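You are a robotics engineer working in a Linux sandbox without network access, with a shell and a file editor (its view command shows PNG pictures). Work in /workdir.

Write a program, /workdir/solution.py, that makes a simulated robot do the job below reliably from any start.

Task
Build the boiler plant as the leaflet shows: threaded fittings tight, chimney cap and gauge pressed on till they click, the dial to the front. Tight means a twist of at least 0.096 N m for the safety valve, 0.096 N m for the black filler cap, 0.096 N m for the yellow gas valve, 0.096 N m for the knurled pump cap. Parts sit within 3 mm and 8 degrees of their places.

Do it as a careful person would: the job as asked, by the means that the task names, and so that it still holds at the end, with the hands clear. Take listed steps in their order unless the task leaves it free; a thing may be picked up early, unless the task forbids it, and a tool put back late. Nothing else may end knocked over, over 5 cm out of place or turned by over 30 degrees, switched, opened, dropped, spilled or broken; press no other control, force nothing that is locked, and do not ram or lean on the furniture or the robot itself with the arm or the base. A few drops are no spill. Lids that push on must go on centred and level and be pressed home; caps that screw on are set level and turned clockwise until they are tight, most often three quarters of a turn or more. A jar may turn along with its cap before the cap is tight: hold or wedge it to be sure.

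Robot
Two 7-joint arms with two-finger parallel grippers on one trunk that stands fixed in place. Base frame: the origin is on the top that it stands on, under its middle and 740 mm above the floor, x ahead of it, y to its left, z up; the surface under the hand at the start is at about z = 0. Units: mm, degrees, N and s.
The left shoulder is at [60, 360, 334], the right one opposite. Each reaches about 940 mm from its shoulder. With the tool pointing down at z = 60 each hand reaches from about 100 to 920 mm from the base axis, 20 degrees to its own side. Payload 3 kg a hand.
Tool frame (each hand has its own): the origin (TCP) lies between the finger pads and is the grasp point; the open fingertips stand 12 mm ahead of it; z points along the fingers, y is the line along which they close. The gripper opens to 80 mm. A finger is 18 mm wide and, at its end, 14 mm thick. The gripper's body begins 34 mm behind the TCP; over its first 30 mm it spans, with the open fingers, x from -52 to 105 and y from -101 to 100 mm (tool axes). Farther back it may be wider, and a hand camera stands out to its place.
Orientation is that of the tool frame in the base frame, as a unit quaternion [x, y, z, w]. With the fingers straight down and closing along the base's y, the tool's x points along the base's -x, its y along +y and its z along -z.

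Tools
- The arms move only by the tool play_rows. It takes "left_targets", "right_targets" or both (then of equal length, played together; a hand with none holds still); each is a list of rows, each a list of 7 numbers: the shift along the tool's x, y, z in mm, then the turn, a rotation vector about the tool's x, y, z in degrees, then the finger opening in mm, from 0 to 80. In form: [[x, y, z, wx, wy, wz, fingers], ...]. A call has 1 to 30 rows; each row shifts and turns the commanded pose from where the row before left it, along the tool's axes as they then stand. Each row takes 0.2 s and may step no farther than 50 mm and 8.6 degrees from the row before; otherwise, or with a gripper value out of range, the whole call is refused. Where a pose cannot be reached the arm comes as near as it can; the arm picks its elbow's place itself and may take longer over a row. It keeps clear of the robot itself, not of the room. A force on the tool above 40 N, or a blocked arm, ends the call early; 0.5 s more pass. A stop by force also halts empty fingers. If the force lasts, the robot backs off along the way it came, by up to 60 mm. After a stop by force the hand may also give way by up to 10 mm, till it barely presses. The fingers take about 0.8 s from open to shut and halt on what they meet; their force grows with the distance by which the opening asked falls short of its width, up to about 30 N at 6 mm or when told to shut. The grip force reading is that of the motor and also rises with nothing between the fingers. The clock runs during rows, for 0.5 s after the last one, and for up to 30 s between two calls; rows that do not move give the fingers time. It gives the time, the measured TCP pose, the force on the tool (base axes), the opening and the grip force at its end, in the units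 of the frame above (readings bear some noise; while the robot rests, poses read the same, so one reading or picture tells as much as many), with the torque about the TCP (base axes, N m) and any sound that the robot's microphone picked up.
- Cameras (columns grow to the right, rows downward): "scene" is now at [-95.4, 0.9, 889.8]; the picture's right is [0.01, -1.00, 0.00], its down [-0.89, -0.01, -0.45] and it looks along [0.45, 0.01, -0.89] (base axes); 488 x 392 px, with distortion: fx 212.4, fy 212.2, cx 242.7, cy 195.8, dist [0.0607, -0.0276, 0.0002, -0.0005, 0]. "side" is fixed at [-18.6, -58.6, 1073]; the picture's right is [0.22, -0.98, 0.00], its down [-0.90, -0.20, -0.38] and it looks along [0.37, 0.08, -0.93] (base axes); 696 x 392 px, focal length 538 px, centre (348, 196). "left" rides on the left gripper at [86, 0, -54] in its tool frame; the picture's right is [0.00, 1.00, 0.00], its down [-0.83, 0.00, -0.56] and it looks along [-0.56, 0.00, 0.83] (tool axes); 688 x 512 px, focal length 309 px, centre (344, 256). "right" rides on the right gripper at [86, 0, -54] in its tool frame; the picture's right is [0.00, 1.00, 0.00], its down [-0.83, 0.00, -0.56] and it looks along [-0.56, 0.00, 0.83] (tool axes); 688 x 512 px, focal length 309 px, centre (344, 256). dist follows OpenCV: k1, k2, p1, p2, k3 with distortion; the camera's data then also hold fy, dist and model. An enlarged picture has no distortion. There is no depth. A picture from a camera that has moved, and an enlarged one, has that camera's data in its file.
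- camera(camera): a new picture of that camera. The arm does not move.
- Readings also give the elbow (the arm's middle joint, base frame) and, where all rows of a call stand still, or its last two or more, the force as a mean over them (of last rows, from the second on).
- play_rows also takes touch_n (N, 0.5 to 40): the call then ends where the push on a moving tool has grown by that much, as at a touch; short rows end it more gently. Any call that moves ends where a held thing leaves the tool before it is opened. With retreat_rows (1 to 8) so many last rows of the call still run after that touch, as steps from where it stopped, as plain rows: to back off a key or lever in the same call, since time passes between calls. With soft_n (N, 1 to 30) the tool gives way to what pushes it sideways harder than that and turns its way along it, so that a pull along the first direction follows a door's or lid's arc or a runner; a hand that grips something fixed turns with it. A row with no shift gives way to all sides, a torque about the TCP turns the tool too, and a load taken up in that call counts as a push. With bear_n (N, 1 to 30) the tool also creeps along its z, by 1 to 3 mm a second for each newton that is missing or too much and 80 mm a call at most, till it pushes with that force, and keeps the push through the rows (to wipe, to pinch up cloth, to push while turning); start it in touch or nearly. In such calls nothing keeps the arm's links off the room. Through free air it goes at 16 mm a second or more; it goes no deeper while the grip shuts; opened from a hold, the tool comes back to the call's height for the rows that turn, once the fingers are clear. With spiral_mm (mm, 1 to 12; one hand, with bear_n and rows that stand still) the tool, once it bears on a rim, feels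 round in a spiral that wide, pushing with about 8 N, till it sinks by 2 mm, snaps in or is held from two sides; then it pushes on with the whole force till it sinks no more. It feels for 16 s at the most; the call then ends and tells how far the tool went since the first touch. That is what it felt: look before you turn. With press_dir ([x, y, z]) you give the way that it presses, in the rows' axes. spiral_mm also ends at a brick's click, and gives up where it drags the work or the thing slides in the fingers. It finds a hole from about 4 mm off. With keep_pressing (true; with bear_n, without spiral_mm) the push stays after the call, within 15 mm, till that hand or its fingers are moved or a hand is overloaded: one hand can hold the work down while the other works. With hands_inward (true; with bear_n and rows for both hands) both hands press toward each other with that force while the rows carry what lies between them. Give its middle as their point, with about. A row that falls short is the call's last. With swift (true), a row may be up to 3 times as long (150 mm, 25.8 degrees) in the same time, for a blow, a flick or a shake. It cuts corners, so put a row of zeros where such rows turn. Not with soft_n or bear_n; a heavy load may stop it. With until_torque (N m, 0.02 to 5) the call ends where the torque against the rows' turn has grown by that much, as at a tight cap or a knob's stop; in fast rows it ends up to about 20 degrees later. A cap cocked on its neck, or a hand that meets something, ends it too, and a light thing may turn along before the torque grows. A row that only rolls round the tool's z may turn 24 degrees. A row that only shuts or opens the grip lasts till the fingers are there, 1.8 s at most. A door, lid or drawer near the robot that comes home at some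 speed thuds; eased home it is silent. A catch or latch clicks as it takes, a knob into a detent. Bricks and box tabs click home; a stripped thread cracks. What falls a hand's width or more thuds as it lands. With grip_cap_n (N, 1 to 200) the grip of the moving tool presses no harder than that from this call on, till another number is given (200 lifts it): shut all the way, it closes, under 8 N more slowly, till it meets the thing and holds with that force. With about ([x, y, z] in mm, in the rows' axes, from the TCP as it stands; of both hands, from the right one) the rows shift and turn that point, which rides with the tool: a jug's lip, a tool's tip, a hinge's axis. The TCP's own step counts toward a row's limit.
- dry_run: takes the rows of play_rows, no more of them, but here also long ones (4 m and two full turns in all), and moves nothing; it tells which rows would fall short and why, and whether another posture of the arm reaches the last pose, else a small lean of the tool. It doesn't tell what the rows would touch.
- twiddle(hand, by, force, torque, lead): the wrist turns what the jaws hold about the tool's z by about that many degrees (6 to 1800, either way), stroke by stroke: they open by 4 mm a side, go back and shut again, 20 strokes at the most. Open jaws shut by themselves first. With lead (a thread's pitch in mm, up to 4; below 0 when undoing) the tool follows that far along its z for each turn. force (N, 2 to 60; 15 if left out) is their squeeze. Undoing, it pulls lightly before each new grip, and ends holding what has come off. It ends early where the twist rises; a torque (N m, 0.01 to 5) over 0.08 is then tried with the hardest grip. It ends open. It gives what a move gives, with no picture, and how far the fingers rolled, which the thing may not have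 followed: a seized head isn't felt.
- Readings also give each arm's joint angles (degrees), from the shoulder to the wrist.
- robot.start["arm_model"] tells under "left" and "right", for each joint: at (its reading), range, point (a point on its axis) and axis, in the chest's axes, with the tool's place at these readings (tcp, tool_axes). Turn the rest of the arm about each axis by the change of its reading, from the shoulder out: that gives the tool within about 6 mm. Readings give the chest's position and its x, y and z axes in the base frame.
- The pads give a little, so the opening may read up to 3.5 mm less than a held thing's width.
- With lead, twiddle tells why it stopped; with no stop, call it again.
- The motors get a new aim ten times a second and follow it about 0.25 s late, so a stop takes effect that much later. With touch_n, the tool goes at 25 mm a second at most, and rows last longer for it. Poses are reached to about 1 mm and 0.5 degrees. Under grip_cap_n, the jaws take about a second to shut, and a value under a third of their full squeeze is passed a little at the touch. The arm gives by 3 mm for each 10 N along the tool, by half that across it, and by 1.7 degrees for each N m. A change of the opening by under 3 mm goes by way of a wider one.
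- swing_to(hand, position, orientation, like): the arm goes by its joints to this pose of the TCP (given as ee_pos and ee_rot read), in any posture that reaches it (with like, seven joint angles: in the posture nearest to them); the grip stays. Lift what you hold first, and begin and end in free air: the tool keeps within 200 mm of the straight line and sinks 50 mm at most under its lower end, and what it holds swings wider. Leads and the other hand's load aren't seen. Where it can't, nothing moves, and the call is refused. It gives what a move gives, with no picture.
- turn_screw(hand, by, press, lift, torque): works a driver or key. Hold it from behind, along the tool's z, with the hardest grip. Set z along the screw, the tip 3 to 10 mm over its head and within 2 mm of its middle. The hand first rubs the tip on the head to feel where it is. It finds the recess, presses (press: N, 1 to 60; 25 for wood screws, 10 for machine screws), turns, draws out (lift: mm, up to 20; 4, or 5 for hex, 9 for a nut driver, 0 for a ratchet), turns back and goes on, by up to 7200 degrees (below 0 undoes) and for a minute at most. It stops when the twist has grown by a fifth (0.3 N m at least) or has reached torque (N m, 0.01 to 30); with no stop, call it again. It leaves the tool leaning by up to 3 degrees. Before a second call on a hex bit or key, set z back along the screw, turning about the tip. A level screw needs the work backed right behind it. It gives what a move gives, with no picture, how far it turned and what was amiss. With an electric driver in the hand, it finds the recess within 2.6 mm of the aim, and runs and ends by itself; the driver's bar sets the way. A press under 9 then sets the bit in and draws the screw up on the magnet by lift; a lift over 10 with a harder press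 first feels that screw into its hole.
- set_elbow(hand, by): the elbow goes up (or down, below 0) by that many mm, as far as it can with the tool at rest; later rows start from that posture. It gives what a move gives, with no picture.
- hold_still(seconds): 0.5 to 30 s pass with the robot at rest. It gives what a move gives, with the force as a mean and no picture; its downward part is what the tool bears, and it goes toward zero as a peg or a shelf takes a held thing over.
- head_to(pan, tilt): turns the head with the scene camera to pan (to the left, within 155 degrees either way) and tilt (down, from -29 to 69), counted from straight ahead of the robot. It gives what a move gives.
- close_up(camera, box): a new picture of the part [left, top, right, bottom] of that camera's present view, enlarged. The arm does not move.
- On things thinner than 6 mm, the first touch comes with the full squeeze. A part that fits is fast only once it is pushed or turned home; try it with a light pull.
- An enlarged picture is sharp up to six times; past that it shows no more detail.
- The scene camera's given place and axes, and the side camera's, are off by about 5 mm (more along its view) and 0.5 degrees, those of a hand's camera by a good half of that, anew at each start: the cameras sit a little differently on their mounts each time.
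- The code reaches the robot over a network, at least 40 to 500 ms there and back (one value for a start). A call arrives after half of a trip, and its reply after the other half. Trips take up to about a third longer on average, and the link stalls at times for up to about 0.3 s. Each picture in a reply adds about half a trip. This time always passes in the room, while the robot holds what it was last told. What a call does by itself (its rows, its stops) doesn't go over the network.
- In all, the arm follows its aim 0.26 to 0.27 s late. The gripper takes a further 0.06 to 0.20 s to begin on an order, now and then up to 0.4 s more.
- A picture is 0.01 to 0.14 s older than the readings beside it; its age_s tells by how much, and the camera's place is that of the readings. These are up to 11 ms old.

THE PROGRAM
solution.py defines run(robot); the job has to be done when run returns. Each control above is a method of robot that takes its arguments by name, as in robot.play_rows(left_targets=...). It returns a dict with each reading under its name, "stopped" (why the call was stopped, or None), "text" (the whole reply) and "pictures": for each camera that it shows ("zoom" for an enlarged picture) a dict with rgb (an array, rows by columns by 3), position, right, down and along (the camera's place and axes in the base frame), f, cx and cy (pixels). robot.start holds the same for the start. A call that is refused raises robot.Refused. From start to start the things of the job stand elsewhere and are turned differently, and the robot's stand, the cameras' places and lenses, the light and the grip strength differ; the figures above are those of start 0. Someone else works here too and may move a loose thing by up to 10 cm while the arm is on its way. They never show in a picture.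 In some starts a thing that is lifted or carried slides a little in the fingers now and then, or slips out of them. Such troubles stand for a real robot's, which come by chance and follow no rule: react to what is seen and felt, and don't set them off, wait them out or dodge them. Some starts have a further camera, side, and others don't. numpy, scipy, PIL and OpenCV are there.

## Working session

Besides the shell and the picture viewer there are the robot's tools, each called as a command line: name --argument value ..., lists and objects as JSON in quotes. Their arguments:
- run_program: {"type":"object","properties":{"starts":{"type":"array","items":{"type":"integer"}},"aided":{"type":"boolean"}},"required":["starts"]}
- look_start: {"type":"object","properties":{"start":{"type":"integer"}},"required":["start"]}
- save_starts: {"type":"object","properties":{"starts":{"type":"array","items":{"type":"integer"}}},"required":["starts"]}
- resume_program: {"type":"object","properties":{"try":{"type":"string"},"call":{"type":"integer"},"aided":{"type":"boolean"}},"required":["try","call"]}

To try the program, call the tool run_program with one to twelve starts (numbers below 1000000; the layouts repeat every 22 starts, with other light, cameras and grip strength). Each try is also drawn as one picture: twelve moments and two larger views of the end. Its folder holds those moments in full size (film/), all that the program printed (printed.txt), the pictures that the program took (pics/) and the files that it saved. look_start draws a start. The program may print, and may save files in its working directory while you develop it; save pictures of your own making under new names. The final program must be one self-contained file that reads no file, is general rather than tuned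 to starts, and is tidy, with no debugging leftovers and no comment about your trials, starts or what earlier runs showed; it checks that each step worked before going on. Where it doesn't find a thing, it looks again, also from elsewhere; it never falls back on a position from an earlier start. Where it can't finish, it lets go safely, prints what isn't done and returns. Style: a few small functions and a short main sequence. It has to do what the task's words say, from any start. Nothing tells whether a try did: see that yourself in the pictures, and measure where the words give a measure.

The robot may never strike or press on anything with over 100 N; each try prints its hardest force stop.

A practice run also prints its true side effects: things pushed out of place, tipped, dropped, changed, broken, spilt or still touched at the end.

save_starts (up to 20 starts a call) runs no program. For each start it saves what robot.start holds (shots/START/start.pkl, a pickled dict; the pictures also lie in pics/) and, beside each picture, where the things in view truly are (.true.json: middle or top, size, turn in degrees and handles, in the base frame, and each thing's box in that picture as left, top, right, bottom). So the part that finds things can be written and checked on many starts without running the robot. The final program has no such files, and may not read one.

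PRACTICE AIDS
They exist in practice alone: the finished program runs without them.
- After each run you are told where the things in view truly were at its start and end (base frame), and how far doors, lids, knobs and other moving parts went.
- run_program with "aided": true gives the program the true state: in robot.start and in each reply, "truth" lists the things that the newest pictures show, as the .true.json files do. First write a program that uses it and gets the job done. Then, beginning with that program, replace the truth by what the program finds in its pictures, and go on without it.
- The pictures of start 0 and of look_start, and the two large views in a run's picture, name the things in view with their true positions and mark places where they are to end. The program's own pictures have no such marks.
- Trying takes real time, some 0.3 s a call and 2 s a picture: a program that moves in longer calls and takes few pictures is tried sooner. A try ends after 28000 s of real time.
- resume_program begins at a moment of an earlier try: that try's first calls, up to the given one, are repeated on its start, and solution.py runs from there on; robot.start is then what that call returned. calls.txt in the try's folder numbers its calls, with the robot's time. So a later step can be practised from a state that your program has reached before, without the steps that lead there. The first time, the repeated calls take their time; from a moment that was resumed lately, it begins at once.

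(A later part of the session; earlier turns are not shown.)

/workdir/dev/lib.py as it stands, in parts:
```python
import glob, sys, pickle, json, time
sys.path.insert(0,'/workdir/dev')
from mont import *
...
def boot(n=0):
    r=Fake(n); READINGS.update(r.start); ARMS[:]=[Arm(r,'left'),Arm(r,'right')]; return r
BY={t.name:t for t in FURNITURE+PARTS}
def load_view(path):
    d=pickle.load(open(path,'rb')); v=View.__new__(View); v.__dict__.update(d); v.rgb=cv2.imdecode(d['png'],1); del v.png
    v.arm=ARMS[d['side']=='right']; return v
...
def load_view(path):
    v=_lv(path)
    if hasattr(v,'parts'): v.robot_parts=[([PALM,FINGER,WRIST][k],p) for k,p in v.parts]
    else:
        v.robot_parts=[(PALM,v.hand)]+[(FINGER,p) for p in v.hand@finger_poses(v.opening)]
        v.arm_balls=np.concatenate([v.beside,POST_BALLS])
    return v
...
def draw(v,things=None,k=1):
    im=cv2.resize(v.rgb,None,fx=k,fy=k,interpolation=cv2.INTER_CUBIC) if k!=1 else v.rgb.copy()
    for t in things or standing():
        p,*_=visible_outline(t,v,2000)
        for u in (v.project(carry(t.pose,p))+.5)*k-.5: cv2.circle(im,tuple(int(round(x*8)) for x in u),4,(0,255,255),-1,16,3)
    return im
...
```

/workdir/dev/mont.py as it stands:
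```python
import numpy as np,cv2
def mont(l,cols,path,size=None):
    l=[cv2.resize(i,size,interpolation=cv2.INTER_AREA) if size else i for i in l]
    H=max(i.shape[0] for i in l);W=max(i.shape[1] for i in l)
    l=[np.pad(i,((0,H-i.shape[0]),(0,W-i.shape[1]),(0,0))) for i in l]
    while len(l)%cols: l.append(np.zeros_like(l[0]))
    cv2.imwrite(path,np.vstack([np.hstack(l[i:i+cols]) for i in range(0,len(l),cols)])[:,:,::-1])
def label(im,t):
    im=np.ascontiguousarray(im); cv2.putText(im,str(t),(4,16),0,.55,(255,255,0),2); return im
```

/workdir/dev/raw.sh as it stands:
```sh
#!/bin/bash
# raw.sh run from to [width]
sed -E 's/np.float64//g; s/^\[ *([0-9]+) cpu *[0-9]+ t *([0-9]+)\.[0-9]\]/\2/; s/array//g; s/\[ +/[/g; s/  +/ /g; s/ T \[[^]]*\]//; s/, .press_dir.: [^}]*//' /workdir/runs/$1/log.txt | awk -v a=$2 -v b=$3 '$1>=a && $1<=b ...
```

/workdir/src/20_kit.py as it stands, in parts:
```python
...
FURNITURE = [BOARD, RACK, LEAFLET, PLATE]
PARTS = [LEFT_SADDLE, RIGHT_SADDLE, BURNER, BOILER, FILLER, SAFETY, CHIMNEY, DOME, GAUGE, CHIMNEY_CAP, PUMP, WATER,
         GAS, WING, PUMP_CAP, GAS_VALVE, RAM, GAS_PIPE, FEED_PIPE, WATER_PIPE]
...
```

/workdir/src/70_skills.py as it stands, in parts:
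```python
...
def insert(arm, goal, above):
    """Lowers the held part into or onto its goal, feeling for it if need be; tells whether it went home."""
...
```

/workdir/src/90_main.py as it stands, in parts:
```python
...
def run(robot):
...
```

```bash
cd /workdir; sed -n 1,48p src/55_colours.py; sed -n 81,195p src/55_colours.py; cat > dev/v4.py <<'EOF'
# v4.py out run:idx[:name] ... : views with believed outlines
import sys; sys.path.insert(0,'/workdir/dev')
from lib import *
boot(0); ims=[]
for spec in sys.argv[2:]:
    run,k,*names=spec.split(':')
    v=load_view(f'/workdir/runs/{run}/views/{int(k):04d}.pkl'); v.arm.mount=v.mount
    for t in FURNITURE+PARTS: t.pose=v.world[t.name]
    for s,n,h,p in v.load:
        if n: BY[n].pose=p@h
    im=draw(v,[BY[n.replace('_',' ')] for n in names]) if names else v.rgb
    im=cv2.convertScaleAbs(cv2.resize(im,(372,279),interpolation=cv2.INTER_AREA),alpha=1.3); cv2.putText(im,run[4:]+' '+k,(3,14),0,0.5,(0,255,255),1); ims.append(im)
c=min(4,len(ims))
while len(ims)%c: ims.append(ims[0]*0)
cv2.imwrite(sys.argv[1],np.vstack([np.hstack(ims[i:i+c]) for i in range(0,len(ims),c)])[...,::-1])
EOF
python3 dev/v4.py tmp/a.png 023_start1:44:left_saddle 023_start1:45:left_saddle 023_start5:94:safety_valve 023_start5:95:safety_valve 023_start4:161 023_start4:162:gauge 023_start7:237 023_start7:238:wing_valve 023_start9:57:left_saddle 023_start9:58:left_saddle
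```

```text
# ---------------------------------------------------------------- finding things by their colours

# Each material as a mixture. A term holds its share, then the means and the spreads of
# log(red / green), log(blue / green) and log(green), in hundredths, with the table's green made TABLE_GREEN.
TABLE_GREEN = np.array([80, 96, 82])
PALETTE = {
    GREEN: [(95, -17, -14, 469, 4, 4, 17), (5, -17, -14, 430, 5, 5, 30), (30, 62, 6, 410, 4, 3, 13)],
    ENAMEL: [(5, -25, -14, 388, 9, 9, 28), (61, -35, -14, 440, 6, 4, 15), (34, -19, -5, 454, 5, 5, 19)],
    WOOD: [(3, 19, -21, 400, 7, 5, 28), (10, 21, -18, 449, 4, 5, 27), (87, 19, -17, 482, 4, 4, 17)],
    BRASS: [(55, 22, -67, 423, 14, 15, 23), (8, -2, -40, 423, 7, 10, 27), (28, 18, -48, 478, 6, 12, 34),
            (9, 8, -25, 540, 4, 13, 15)],
    COPPER: [(5, 59, -65, 362, 7, 14, 25), (34, 48, -50, 403, 7, 9, 20), (33, 36, -36, 419, 10, 8, 20),
             (23, 33, -28, 467, 6, 6, 30), (5, 20, -15, 535, 8, 8, 15)],
    LAGGING: [(78, 42, -26, 402, 6, 8, 29), (22, 30, -8, 444, 6, 8, 17)],
    BLACK: [(29, 10, -6, 354, 7, 7, 18), (30, -8, -7, 345, 7, 7, 30), (10, 19, -13, 355, 6, 8, 30),
            (31, 2, 9, 413, 4, 5, 30)],
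    STEEL: [(25, 0, 6, 457, 5, 6, 28), (25, 1, 6, 521, 4, 6, 25), (25, -14, -10, 415, 7, 5, 25),
            (25, 22, -16, 425, 6, 5, 25)],
    RED: [(65, 87, -9, 351, 13, 7, 28), (25, 67, 3, 425, 12, 5, 23), (10, 40, 5, 460, 12, 6, 25)],
    BLUE: [(46, -22, 28, 391, 15, 11, 34), (31, -35, 49, 428, 7, 6, 20), (22, -20, 41, 460, 5, 5, 18)],
    YELLOW: [(15, 23, -75, 430, 9, 23, 17), (55, 24, -87, 481, 4, 13, 22), (30, 18, -55, 502, 5, 11, 16)],
    WHITE: [(30, 0, -2, 480, 7, 6, 20), (70, 4, 0, 516, 4, 5, 16)],
    PAPER: [(100, 3, 2, 500, 6, 6, 30)],
}
HUE_LOW, HUE_STEP, HUE_COUNT = np.array([-60, -120, 260]), np.array([4, 4, 14]), np.array([45, 48, 22])
ON_TABLE, ON_PLATE, ON_BOARD, ON_ANY, COVERED = range(5)
SIDES = spin([(0, 0, 0), (180, 0, 0), (0, 90, 0), (90, 0, 0), (0, -90, 0), (-90, 0, 0)])


def gain_table():
    """For each material, background and colour: from 1 where the colour speaks for the material to -1 against."""
    hues = HUE_LOW + (np.indices(HUE_COUNT).reshape(3, -1).T + 0.5) * HUE_STEP
    like = np.array([sum(t[0] * np.exp(-0.5 * (((hues - t[1:4]) / t[4:]) ** 2).sum(1)) / np.prod(t[4:])
                         for t in PALETTE[m]) for m in range(len(PALETTE))])
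    ground = np.stack([*like[:3], like[:3].max(0)])
    gains = np.zeros((len(like), 5, len(hues)), "f4")
    for m, own in enumerate(like):
        rival = 0.3 * np.delete(like, [GREEN, ENAMEL, WOOD, PAPER, m], 0).max(0)
        blame = 0 if m in (ENAMEL, WOOD, PAPER) else 0.5
        gains[m, :4] = (own - ground - blame * rival) / (own + ground + rival + 1e-4)
    gains[STEEL] = gains[STEEL].clip(-0.15)
    return gains.reshape(len(like), -1)


GAINS = gain_table()

def cover(view, bodies, balls=()):
    """Takes the pixels that these bodies and balls fill out of a picture's colours."""
    mask = np.zeros(view.rgb.shape[:2], np.uint8)
    for shape, pose in bodies:
        quads = shape.quads[(shape.materials != WOOD) & (shape.materials != ENAMEL)]
        for quad in view.project(carry(pose, quads)).clip(-2e4, 2e4).round().astype(np.int32):
            cv2.fillConvexPoly(mask, quad, 1)
    for ball in balls:
        rim = ball[:3] + ball[3] * SIGHTS
        if carry(inv(view.pose), rim)[:, 2].min() > 10:
            cv2.fillConvexPoly(mask, cv2.convexHull(view.project(rim).clip(-2e4, 2e4).astype(np.int32)), 1)
    size = 2 * int(1.2 + view.f / 350) + 1
    view.colours[cv2.dilate(mask, np.ones((size, size), np.uint8)).ravel() > 0] = COVERED * HUE_COUNT.prod()


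def read_colours(view, known):
    """Notes each pixel's colour and background, leaving out the robot, the known things and the room beyond."""
    tone = np.log(np.minimum(view.rgb * view.arm.gains.astype("f4"), 255) + 12) * 100
    hue = np.stack([tone[..., 0] - tone[..., 1], tone[..., 2] - tone[..., 1], tone[..., 1]])
    bins = [((h - low) / step).astype(np.int32) for h, low, step in zip(hue, HUE_LOW.tolist(), HUE_STEP.tolist())]
    corner = BENCH[0] - [120, 0]
    plan = np.full((BENCH[1] - corner)[::-1], ON_TABLE, np.uint8)
    for margin in (7, -7):
        for thing, ground in ((BOARD, ON_BOARD), (RACK, ON_BOARD), (PLATE, ON_PLATE)):
            if thing in known:
                box = (thing.shape.corners.max(0) + margin) * [(1, 1, 0), (-1, 1, 0), (-1, -1, 0), (1, -1, 0)]
                cv2.fillConvexPoly(plan, (carry(thing.pose, box)[:, :2] - corner).astype(np.int32),
                                   ON_ANY if margin > 0 else ground)
    lens = np.array([[view.f, 0, view.centre[0]], [0, view.f, view.centre[1]], [0, 0, 1]])
    ground = cv2.warpPerspective(plan, lens @ (inv(view.pose) @ shift(*corner, 6))[:3, [0, 1, 3]], view.rgb.shape[1::-1],
                                 flags=cv2.INTER_NEAREST, borderValue=COVERED)
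    ground[[0, -1]] = ground[:, [0, -1]] = COVERED
    view.colours = (ground.astype(np.int32) * HUE_COUNT.prod() + np.ravel_multi_index(bins, HUE_COUNT, "clip")).astype(np.int32).ravel()
    cover(view, view.robot_parts + [(thing.shape, thing.pose) for thing in known], view.arm_balls)


def best_views(point, views, count=7):
    """The pictures that show the surroundings of a point best."""
    around = (point + 15 * spread(12)).astype("f4")
    worth = [np.mean(v.colours[pixels(v, around)] < COVERED * HUE_COUNT.prod()) ** 2 * v.f / np.linalg.norm(point - v.eye)
             for v in views]
    return [views[k] for k in np.argsort(worth)[::-1][:count] if worth[k] > 0.2 * max(worth)]


def explained(thing, poses, views, every=1):
    """How much of a picture (square mm, on average) each pose of a thing accounts for by its colours."""
    points, materials, shown = thing.shape.dabs
    points, materials, shown = points[::every], materials[::every], shown[:, ::every]
    moved, back, total = carry(poses.astype("f4"), points), inv(poses), np.zeros(len(poses))
    for view in views:
        sight = np.argmax((carry(back, [view.eye])[:, 0] - thing.shape.middle) @ SIGHTS.T, axis=1)
        total += (GAINS[materials, view.colours[pixels(view, moved)]] * shown[sight]).sum(1)
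    return total * every / max(len(views), 1)


def improve(thing, poses, views, spreads, rounds=9):
    """Each of these poses moved, by trial, to where the thing accounts for more; and for how much it does."""
    chance, weights = np.random.default_rng(0), np.log(11 / np.arange(1, 11))
    for size in np.geomspace(1, 0.15, rounds):
        steps = chance.normal(size=(len(poses), 25, 6)) * spreads * size
        steps, middles = np.concatenate([steps, -steps], 1), carry(poses, [thing.shape.middle])
        tried = nudge(poses.repeat(50, 0), steps.reshape(-1, 6), middles[:, 0].repeat(50, 0))
        best = np.argsort(-explained(thing, tried, views, 2).reshape(-1, 50), axis=1)[:, :10, None]
        poses = nudge(poses, weights @ np.take_along_axis(steps, best, 1) / weights.sum(), middles[:, 0])
    return poses, explained(thing, poses, views)


def likely_spots(part, views, low, high, count):
    """The spots between two corners where the pictures agree best on a part's main colours."""
    gain = (0.5 * GAINS[part.shape.shares > 0.2].max(0) + GAINS[part.shape.shares.argmax()].clip(-0.25)).clip(-0.4)
    spacing = 3 + part.shape.radius / 15
    grid = np.stack([bench_grid(spacing, np.maximum(low, BENCH[0] + 25), np.minimum(high, BENCH[1] - 30), z)
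                     for z in np.linspace(6, 1.8 * part.shape.middle[2] + 6, 4)])
    colours = np.array([view.colours[pixels(view, grid)] for view in views])
    votes = gain[colours].sum(0) / ((colours < COVERED * HUE_COUNT.prod()).sum(0) + 0.15 * len(views))
    blur = np.sqrt(part.shape.area) / 5 / spacing
    votes, spots = np.max([cv2.GaussianBlur(layer, (0, 0), blur) for layer in votes], axis=0), []
    votes -= cv2.GaussianBlur(votes, (0, 0), 6 * blur).clip(0)
    along, behind, _ = np.moveaxis(carry(inv(LEAFLET.pose), grid[1]), 2, 0)
    votes[(post_room(grid[1][:, :, None]) < 0) | (abs(along) < 220) & (behind > -70)] = -1
    for _ in range(count):
        spots.append(grid[1].reshape(-1, 3)[votes.argmax()])
        votes[np.linalg.norm(grid[1] - spots[-1], axis=2) < 10 + 0.6 * part.shape.radius] = -1
    return spots


def same_pose(thing, A, B):
    """How far (mm) the thing's corners lie from one pose to the other, allowing for its symmetry."""
    points = thing.shape.corners[::len(thing.shape.corners) // 40 + 1]
    return np.linalg.norm(carry(A @ thing.twins, points) - carry(B, points), axis=2).max(1).min()


def distinct(thing, poses, amounts, count):
    """The best few of these poses that differ from each other and account for nearly as much as the best."""
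    kept = []
    for k in np.argsort(-amounts)[:6 * count]:
        if len(kept) < count and amounts[k] >= amounts.max() - 0.4 * abs(amounts.max()) and all(
                same_pose(thing, poses[k], pose) > 0.5 * thing.shape.radius for pose in kept):
            kept.append(poses[k])
    return np.array(kept)


def resting_poses(part, spot, views, reach, count):
    """The best few ways in which a part may stand or lie near a spot, improved by trial, and their amounts."""
    steps = frame(list(itertools.product((-reach, 0, reach), (-reach, 0, reach), (0, 9))))
    poses = []
    for k, side in enumerate(SIDES[:{1: 6, 2: 4}.get(len(part.twins), 3)] @ frame(-part.shape.heart)):
        headings = turn("z", range(0, 360 // len(part.twins) if k < 2 else 360, 15))
        poses.append(shift(*spot[:2], -carry(side, part.shape.corners)[:, 2].min()) @ headings @ side)
    poses = steps @ np.concatenate(poses)[:, None]
    amounts = explained(part, poses.reshape(-1, 4, 4), views[:5], 4).reshape(len(poses), -1)
    starts = distinct(part, poses[np.arange(len(poses)), amounts.argmax(1)], amounts.max(1), count)
    return improve(part, starts, views, np.repeat([2 + part.shape.radius / 15, 4 + part.shape.radius / 5], 3))
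```

View /workdir/tmp/a.png

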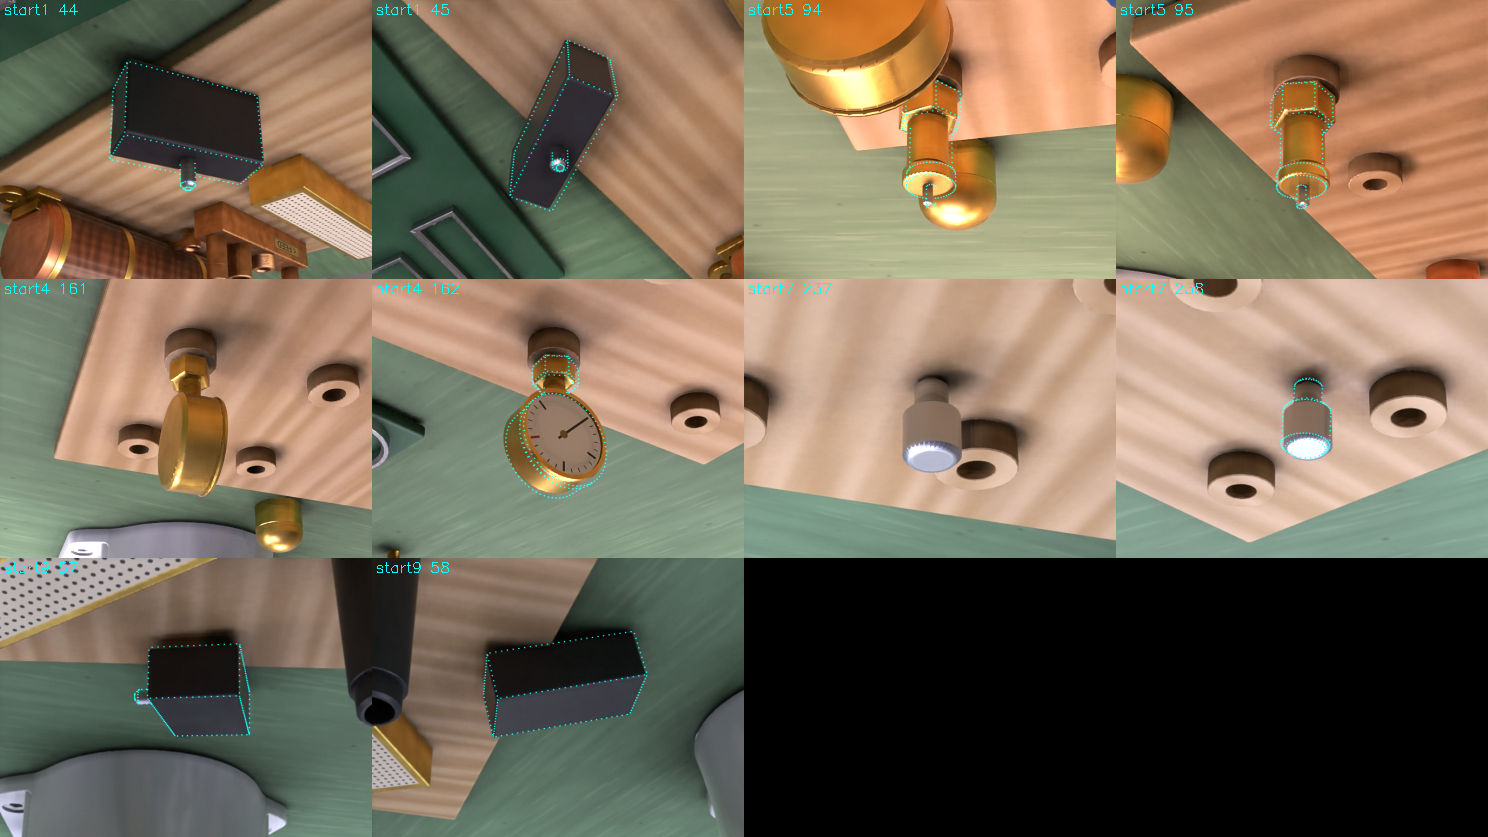

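```bash
cd /workdir; for x in "7 944 1230" "4 811 975" "5 943 1100" "1 1182 1350"; do set -- $x; echo "== $x"; dev/raw.sh 023_start$1 $2 $3 | grep "stroke\|gripped" | awk '/stroke/{printf "%s:%.0f/%s(%s) ", $3,$4,$6,$NF} /gripped/{printf "[%s] ", $0}' | sed 's/[0-9]*:11[01]\/-\?0.0[0-3](0) //g'; echo; done; cat dev/g1.py; sed -n 60,155p src/10_shapes.py | grep -n "def \|\"\"\"" | cut -c1-140
```

```text
== 7 944 1230
[955 gripped safety valve 13.6 13.80 0.79 -0.38 -0.21 26.2] 7:111/-0.04(0) 10:111/-0.05(0) 12:86/-0.01(1) 13:16/0.01(1) 14:18/0.06(1) 15:17/-0.05(1) 16:19/0.00(1) 17:17/-0.06(1) [1158 gripped safety valve 13.1 13.80 -0.39 -0.27 -0.56 26.3] 0:111/0.07(0) 1:111/0.05(0) 3:29/-0.07(1) 4:98/0.01(1) 5:6/0.10(2) 6:8/-0.05(3) 
== 4 811 975
[830 gripped safety valve 13.4 13.80 -1.81 -0.77 0.54 30.1] 2:111/-0.04(0) 12:98/-0.08(1) 13:12/-0.02(2) 14:9/0.00(3) 
== 5 943 1100
[967 gripped safety valve 13.3 13.80 0.57 -0.41 0.42 33.0] 9:112/0.02(0) 12:84/-0.02(1) 13:12/-0.05(2) 14:13/-0.11(3) 
== 1 1182 1350
[1202 gripped safety valve 13.6 13.80 0.45 0.14 -0.05 30.2] 1:111/-0.04(0) 12:83/-0.01(1) 13:2/-0.02(2) 14:8/0.03(3) 
exec(open('/workdir/dev/lib.py').read())
boot(0)
def load_found(n):
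    poses,m=pickle.load(open(f'data/found{n}.pkl','rb')); ARMS[0].mount,ARMS[1].mount=m
    for k,p in poses.items():
        t=BY[k]; t.pose=p
        if t in PARTS:
            t.built=False
            if angle(p[:3,2],UP)<5.5 or t is CHIMNEY_CAP: t.pose=frame(t.middle)@turn('z',rotvec(p)[2])@frame(-t.shape.middle)
            t.pose=shift(z=max(0,-carry(t.pose,t.shape.corners)[:,2].min()))@t.pose
def show(g,part):
    if not g: return 'NONE'
    W=g.pose; T=part.pose@W; kind='table' if not g.goal.hosts else 'holder' if g.goal.hosts==[RACK] else 'final'
    return '%s %.1f %s w%.0f/%.0f lean%.0f/%.0f'%(kind,g.cost,g.arm.side[0],g.width,g.opening,angle(T[:3,2],-UP),angle((g.goal.pose()@W)[:3,2],-UP))
def on_plate(p): return (abs(carry(inv(PLATE.pose)@p.pose,p.shape.corners))<[145,95,999]).all(1).any()
if __name__=='__main__':
  for n in map(int,sys.argv[1:]):
    load_found(n); t0=time.process_time(); print('== layout',n)
    for part in (p for p in PARTS if in_the_way(p)):
        t1=time.process_time(); g=grasp_aside(part)
        print('  clear %-12s t%3.0f %.1fs %s'%(part.name,angle(part.pose[:3,2],UP),time.process_time()-t1,show(g,part)))
        part.pose=g.goal.pose() if g else None
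    for part in PARTS:
        t1=time.process_time(); s=''
        if part.pose is not None:
          head='  %-12s %s t%3.0f'%(part.name,part.middle.round(),angle(part.pose[:3,2],UP))
          for k in range(4):
            g=next_grasp(part,0); s+=show(g,part)+' > '
            if not g: break
            part.pose=g.goal.pose()
            if s.split(' > ')[-2].startswith('final'): break
          if k or not g or g.cost>13 or time.process_time()-t1>3: print(head,'%.1fs'%(time.process_time()-t1),s)
        part.pose=part.place; part.built=True
    print('  total %.0fs'%(time.process_time()-t0))
8:    """A rigid body made of quad grids: its faces, points along its edges and points on its skin."""
10:    def __init__(self, *pieces):
25:    def on_quads(self, index, u, v):
30:    def skin(self, spacing):
31:        """Points all over the faces, at most this far apart."""
39:    def underside(self, spacing):
40:        """The part of the skin that lies open toward the shape's z, the way that a hand comes down."""
46:    def cloud(self):
50:    def dabs(self):
51:        """Coloured points on the skin, their materials, and the area that each shows toward each of SIGHTS."""
64:    def area(self):
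68:    def shares(self):
69:        """How much each material stands out, beside the one that stands out most; rare colours count more."""
75:    def heart(self):
76:        """The middle of the material that stands out most."""
80:    def edge_points(self):
81:        """Points along the edges, the edges' directions, and the normals of the faces on either side."""
88:    def outline(self, eye):
89:        """Points on the creases and contours that face eye, the directions across them, and which are contours."""
```

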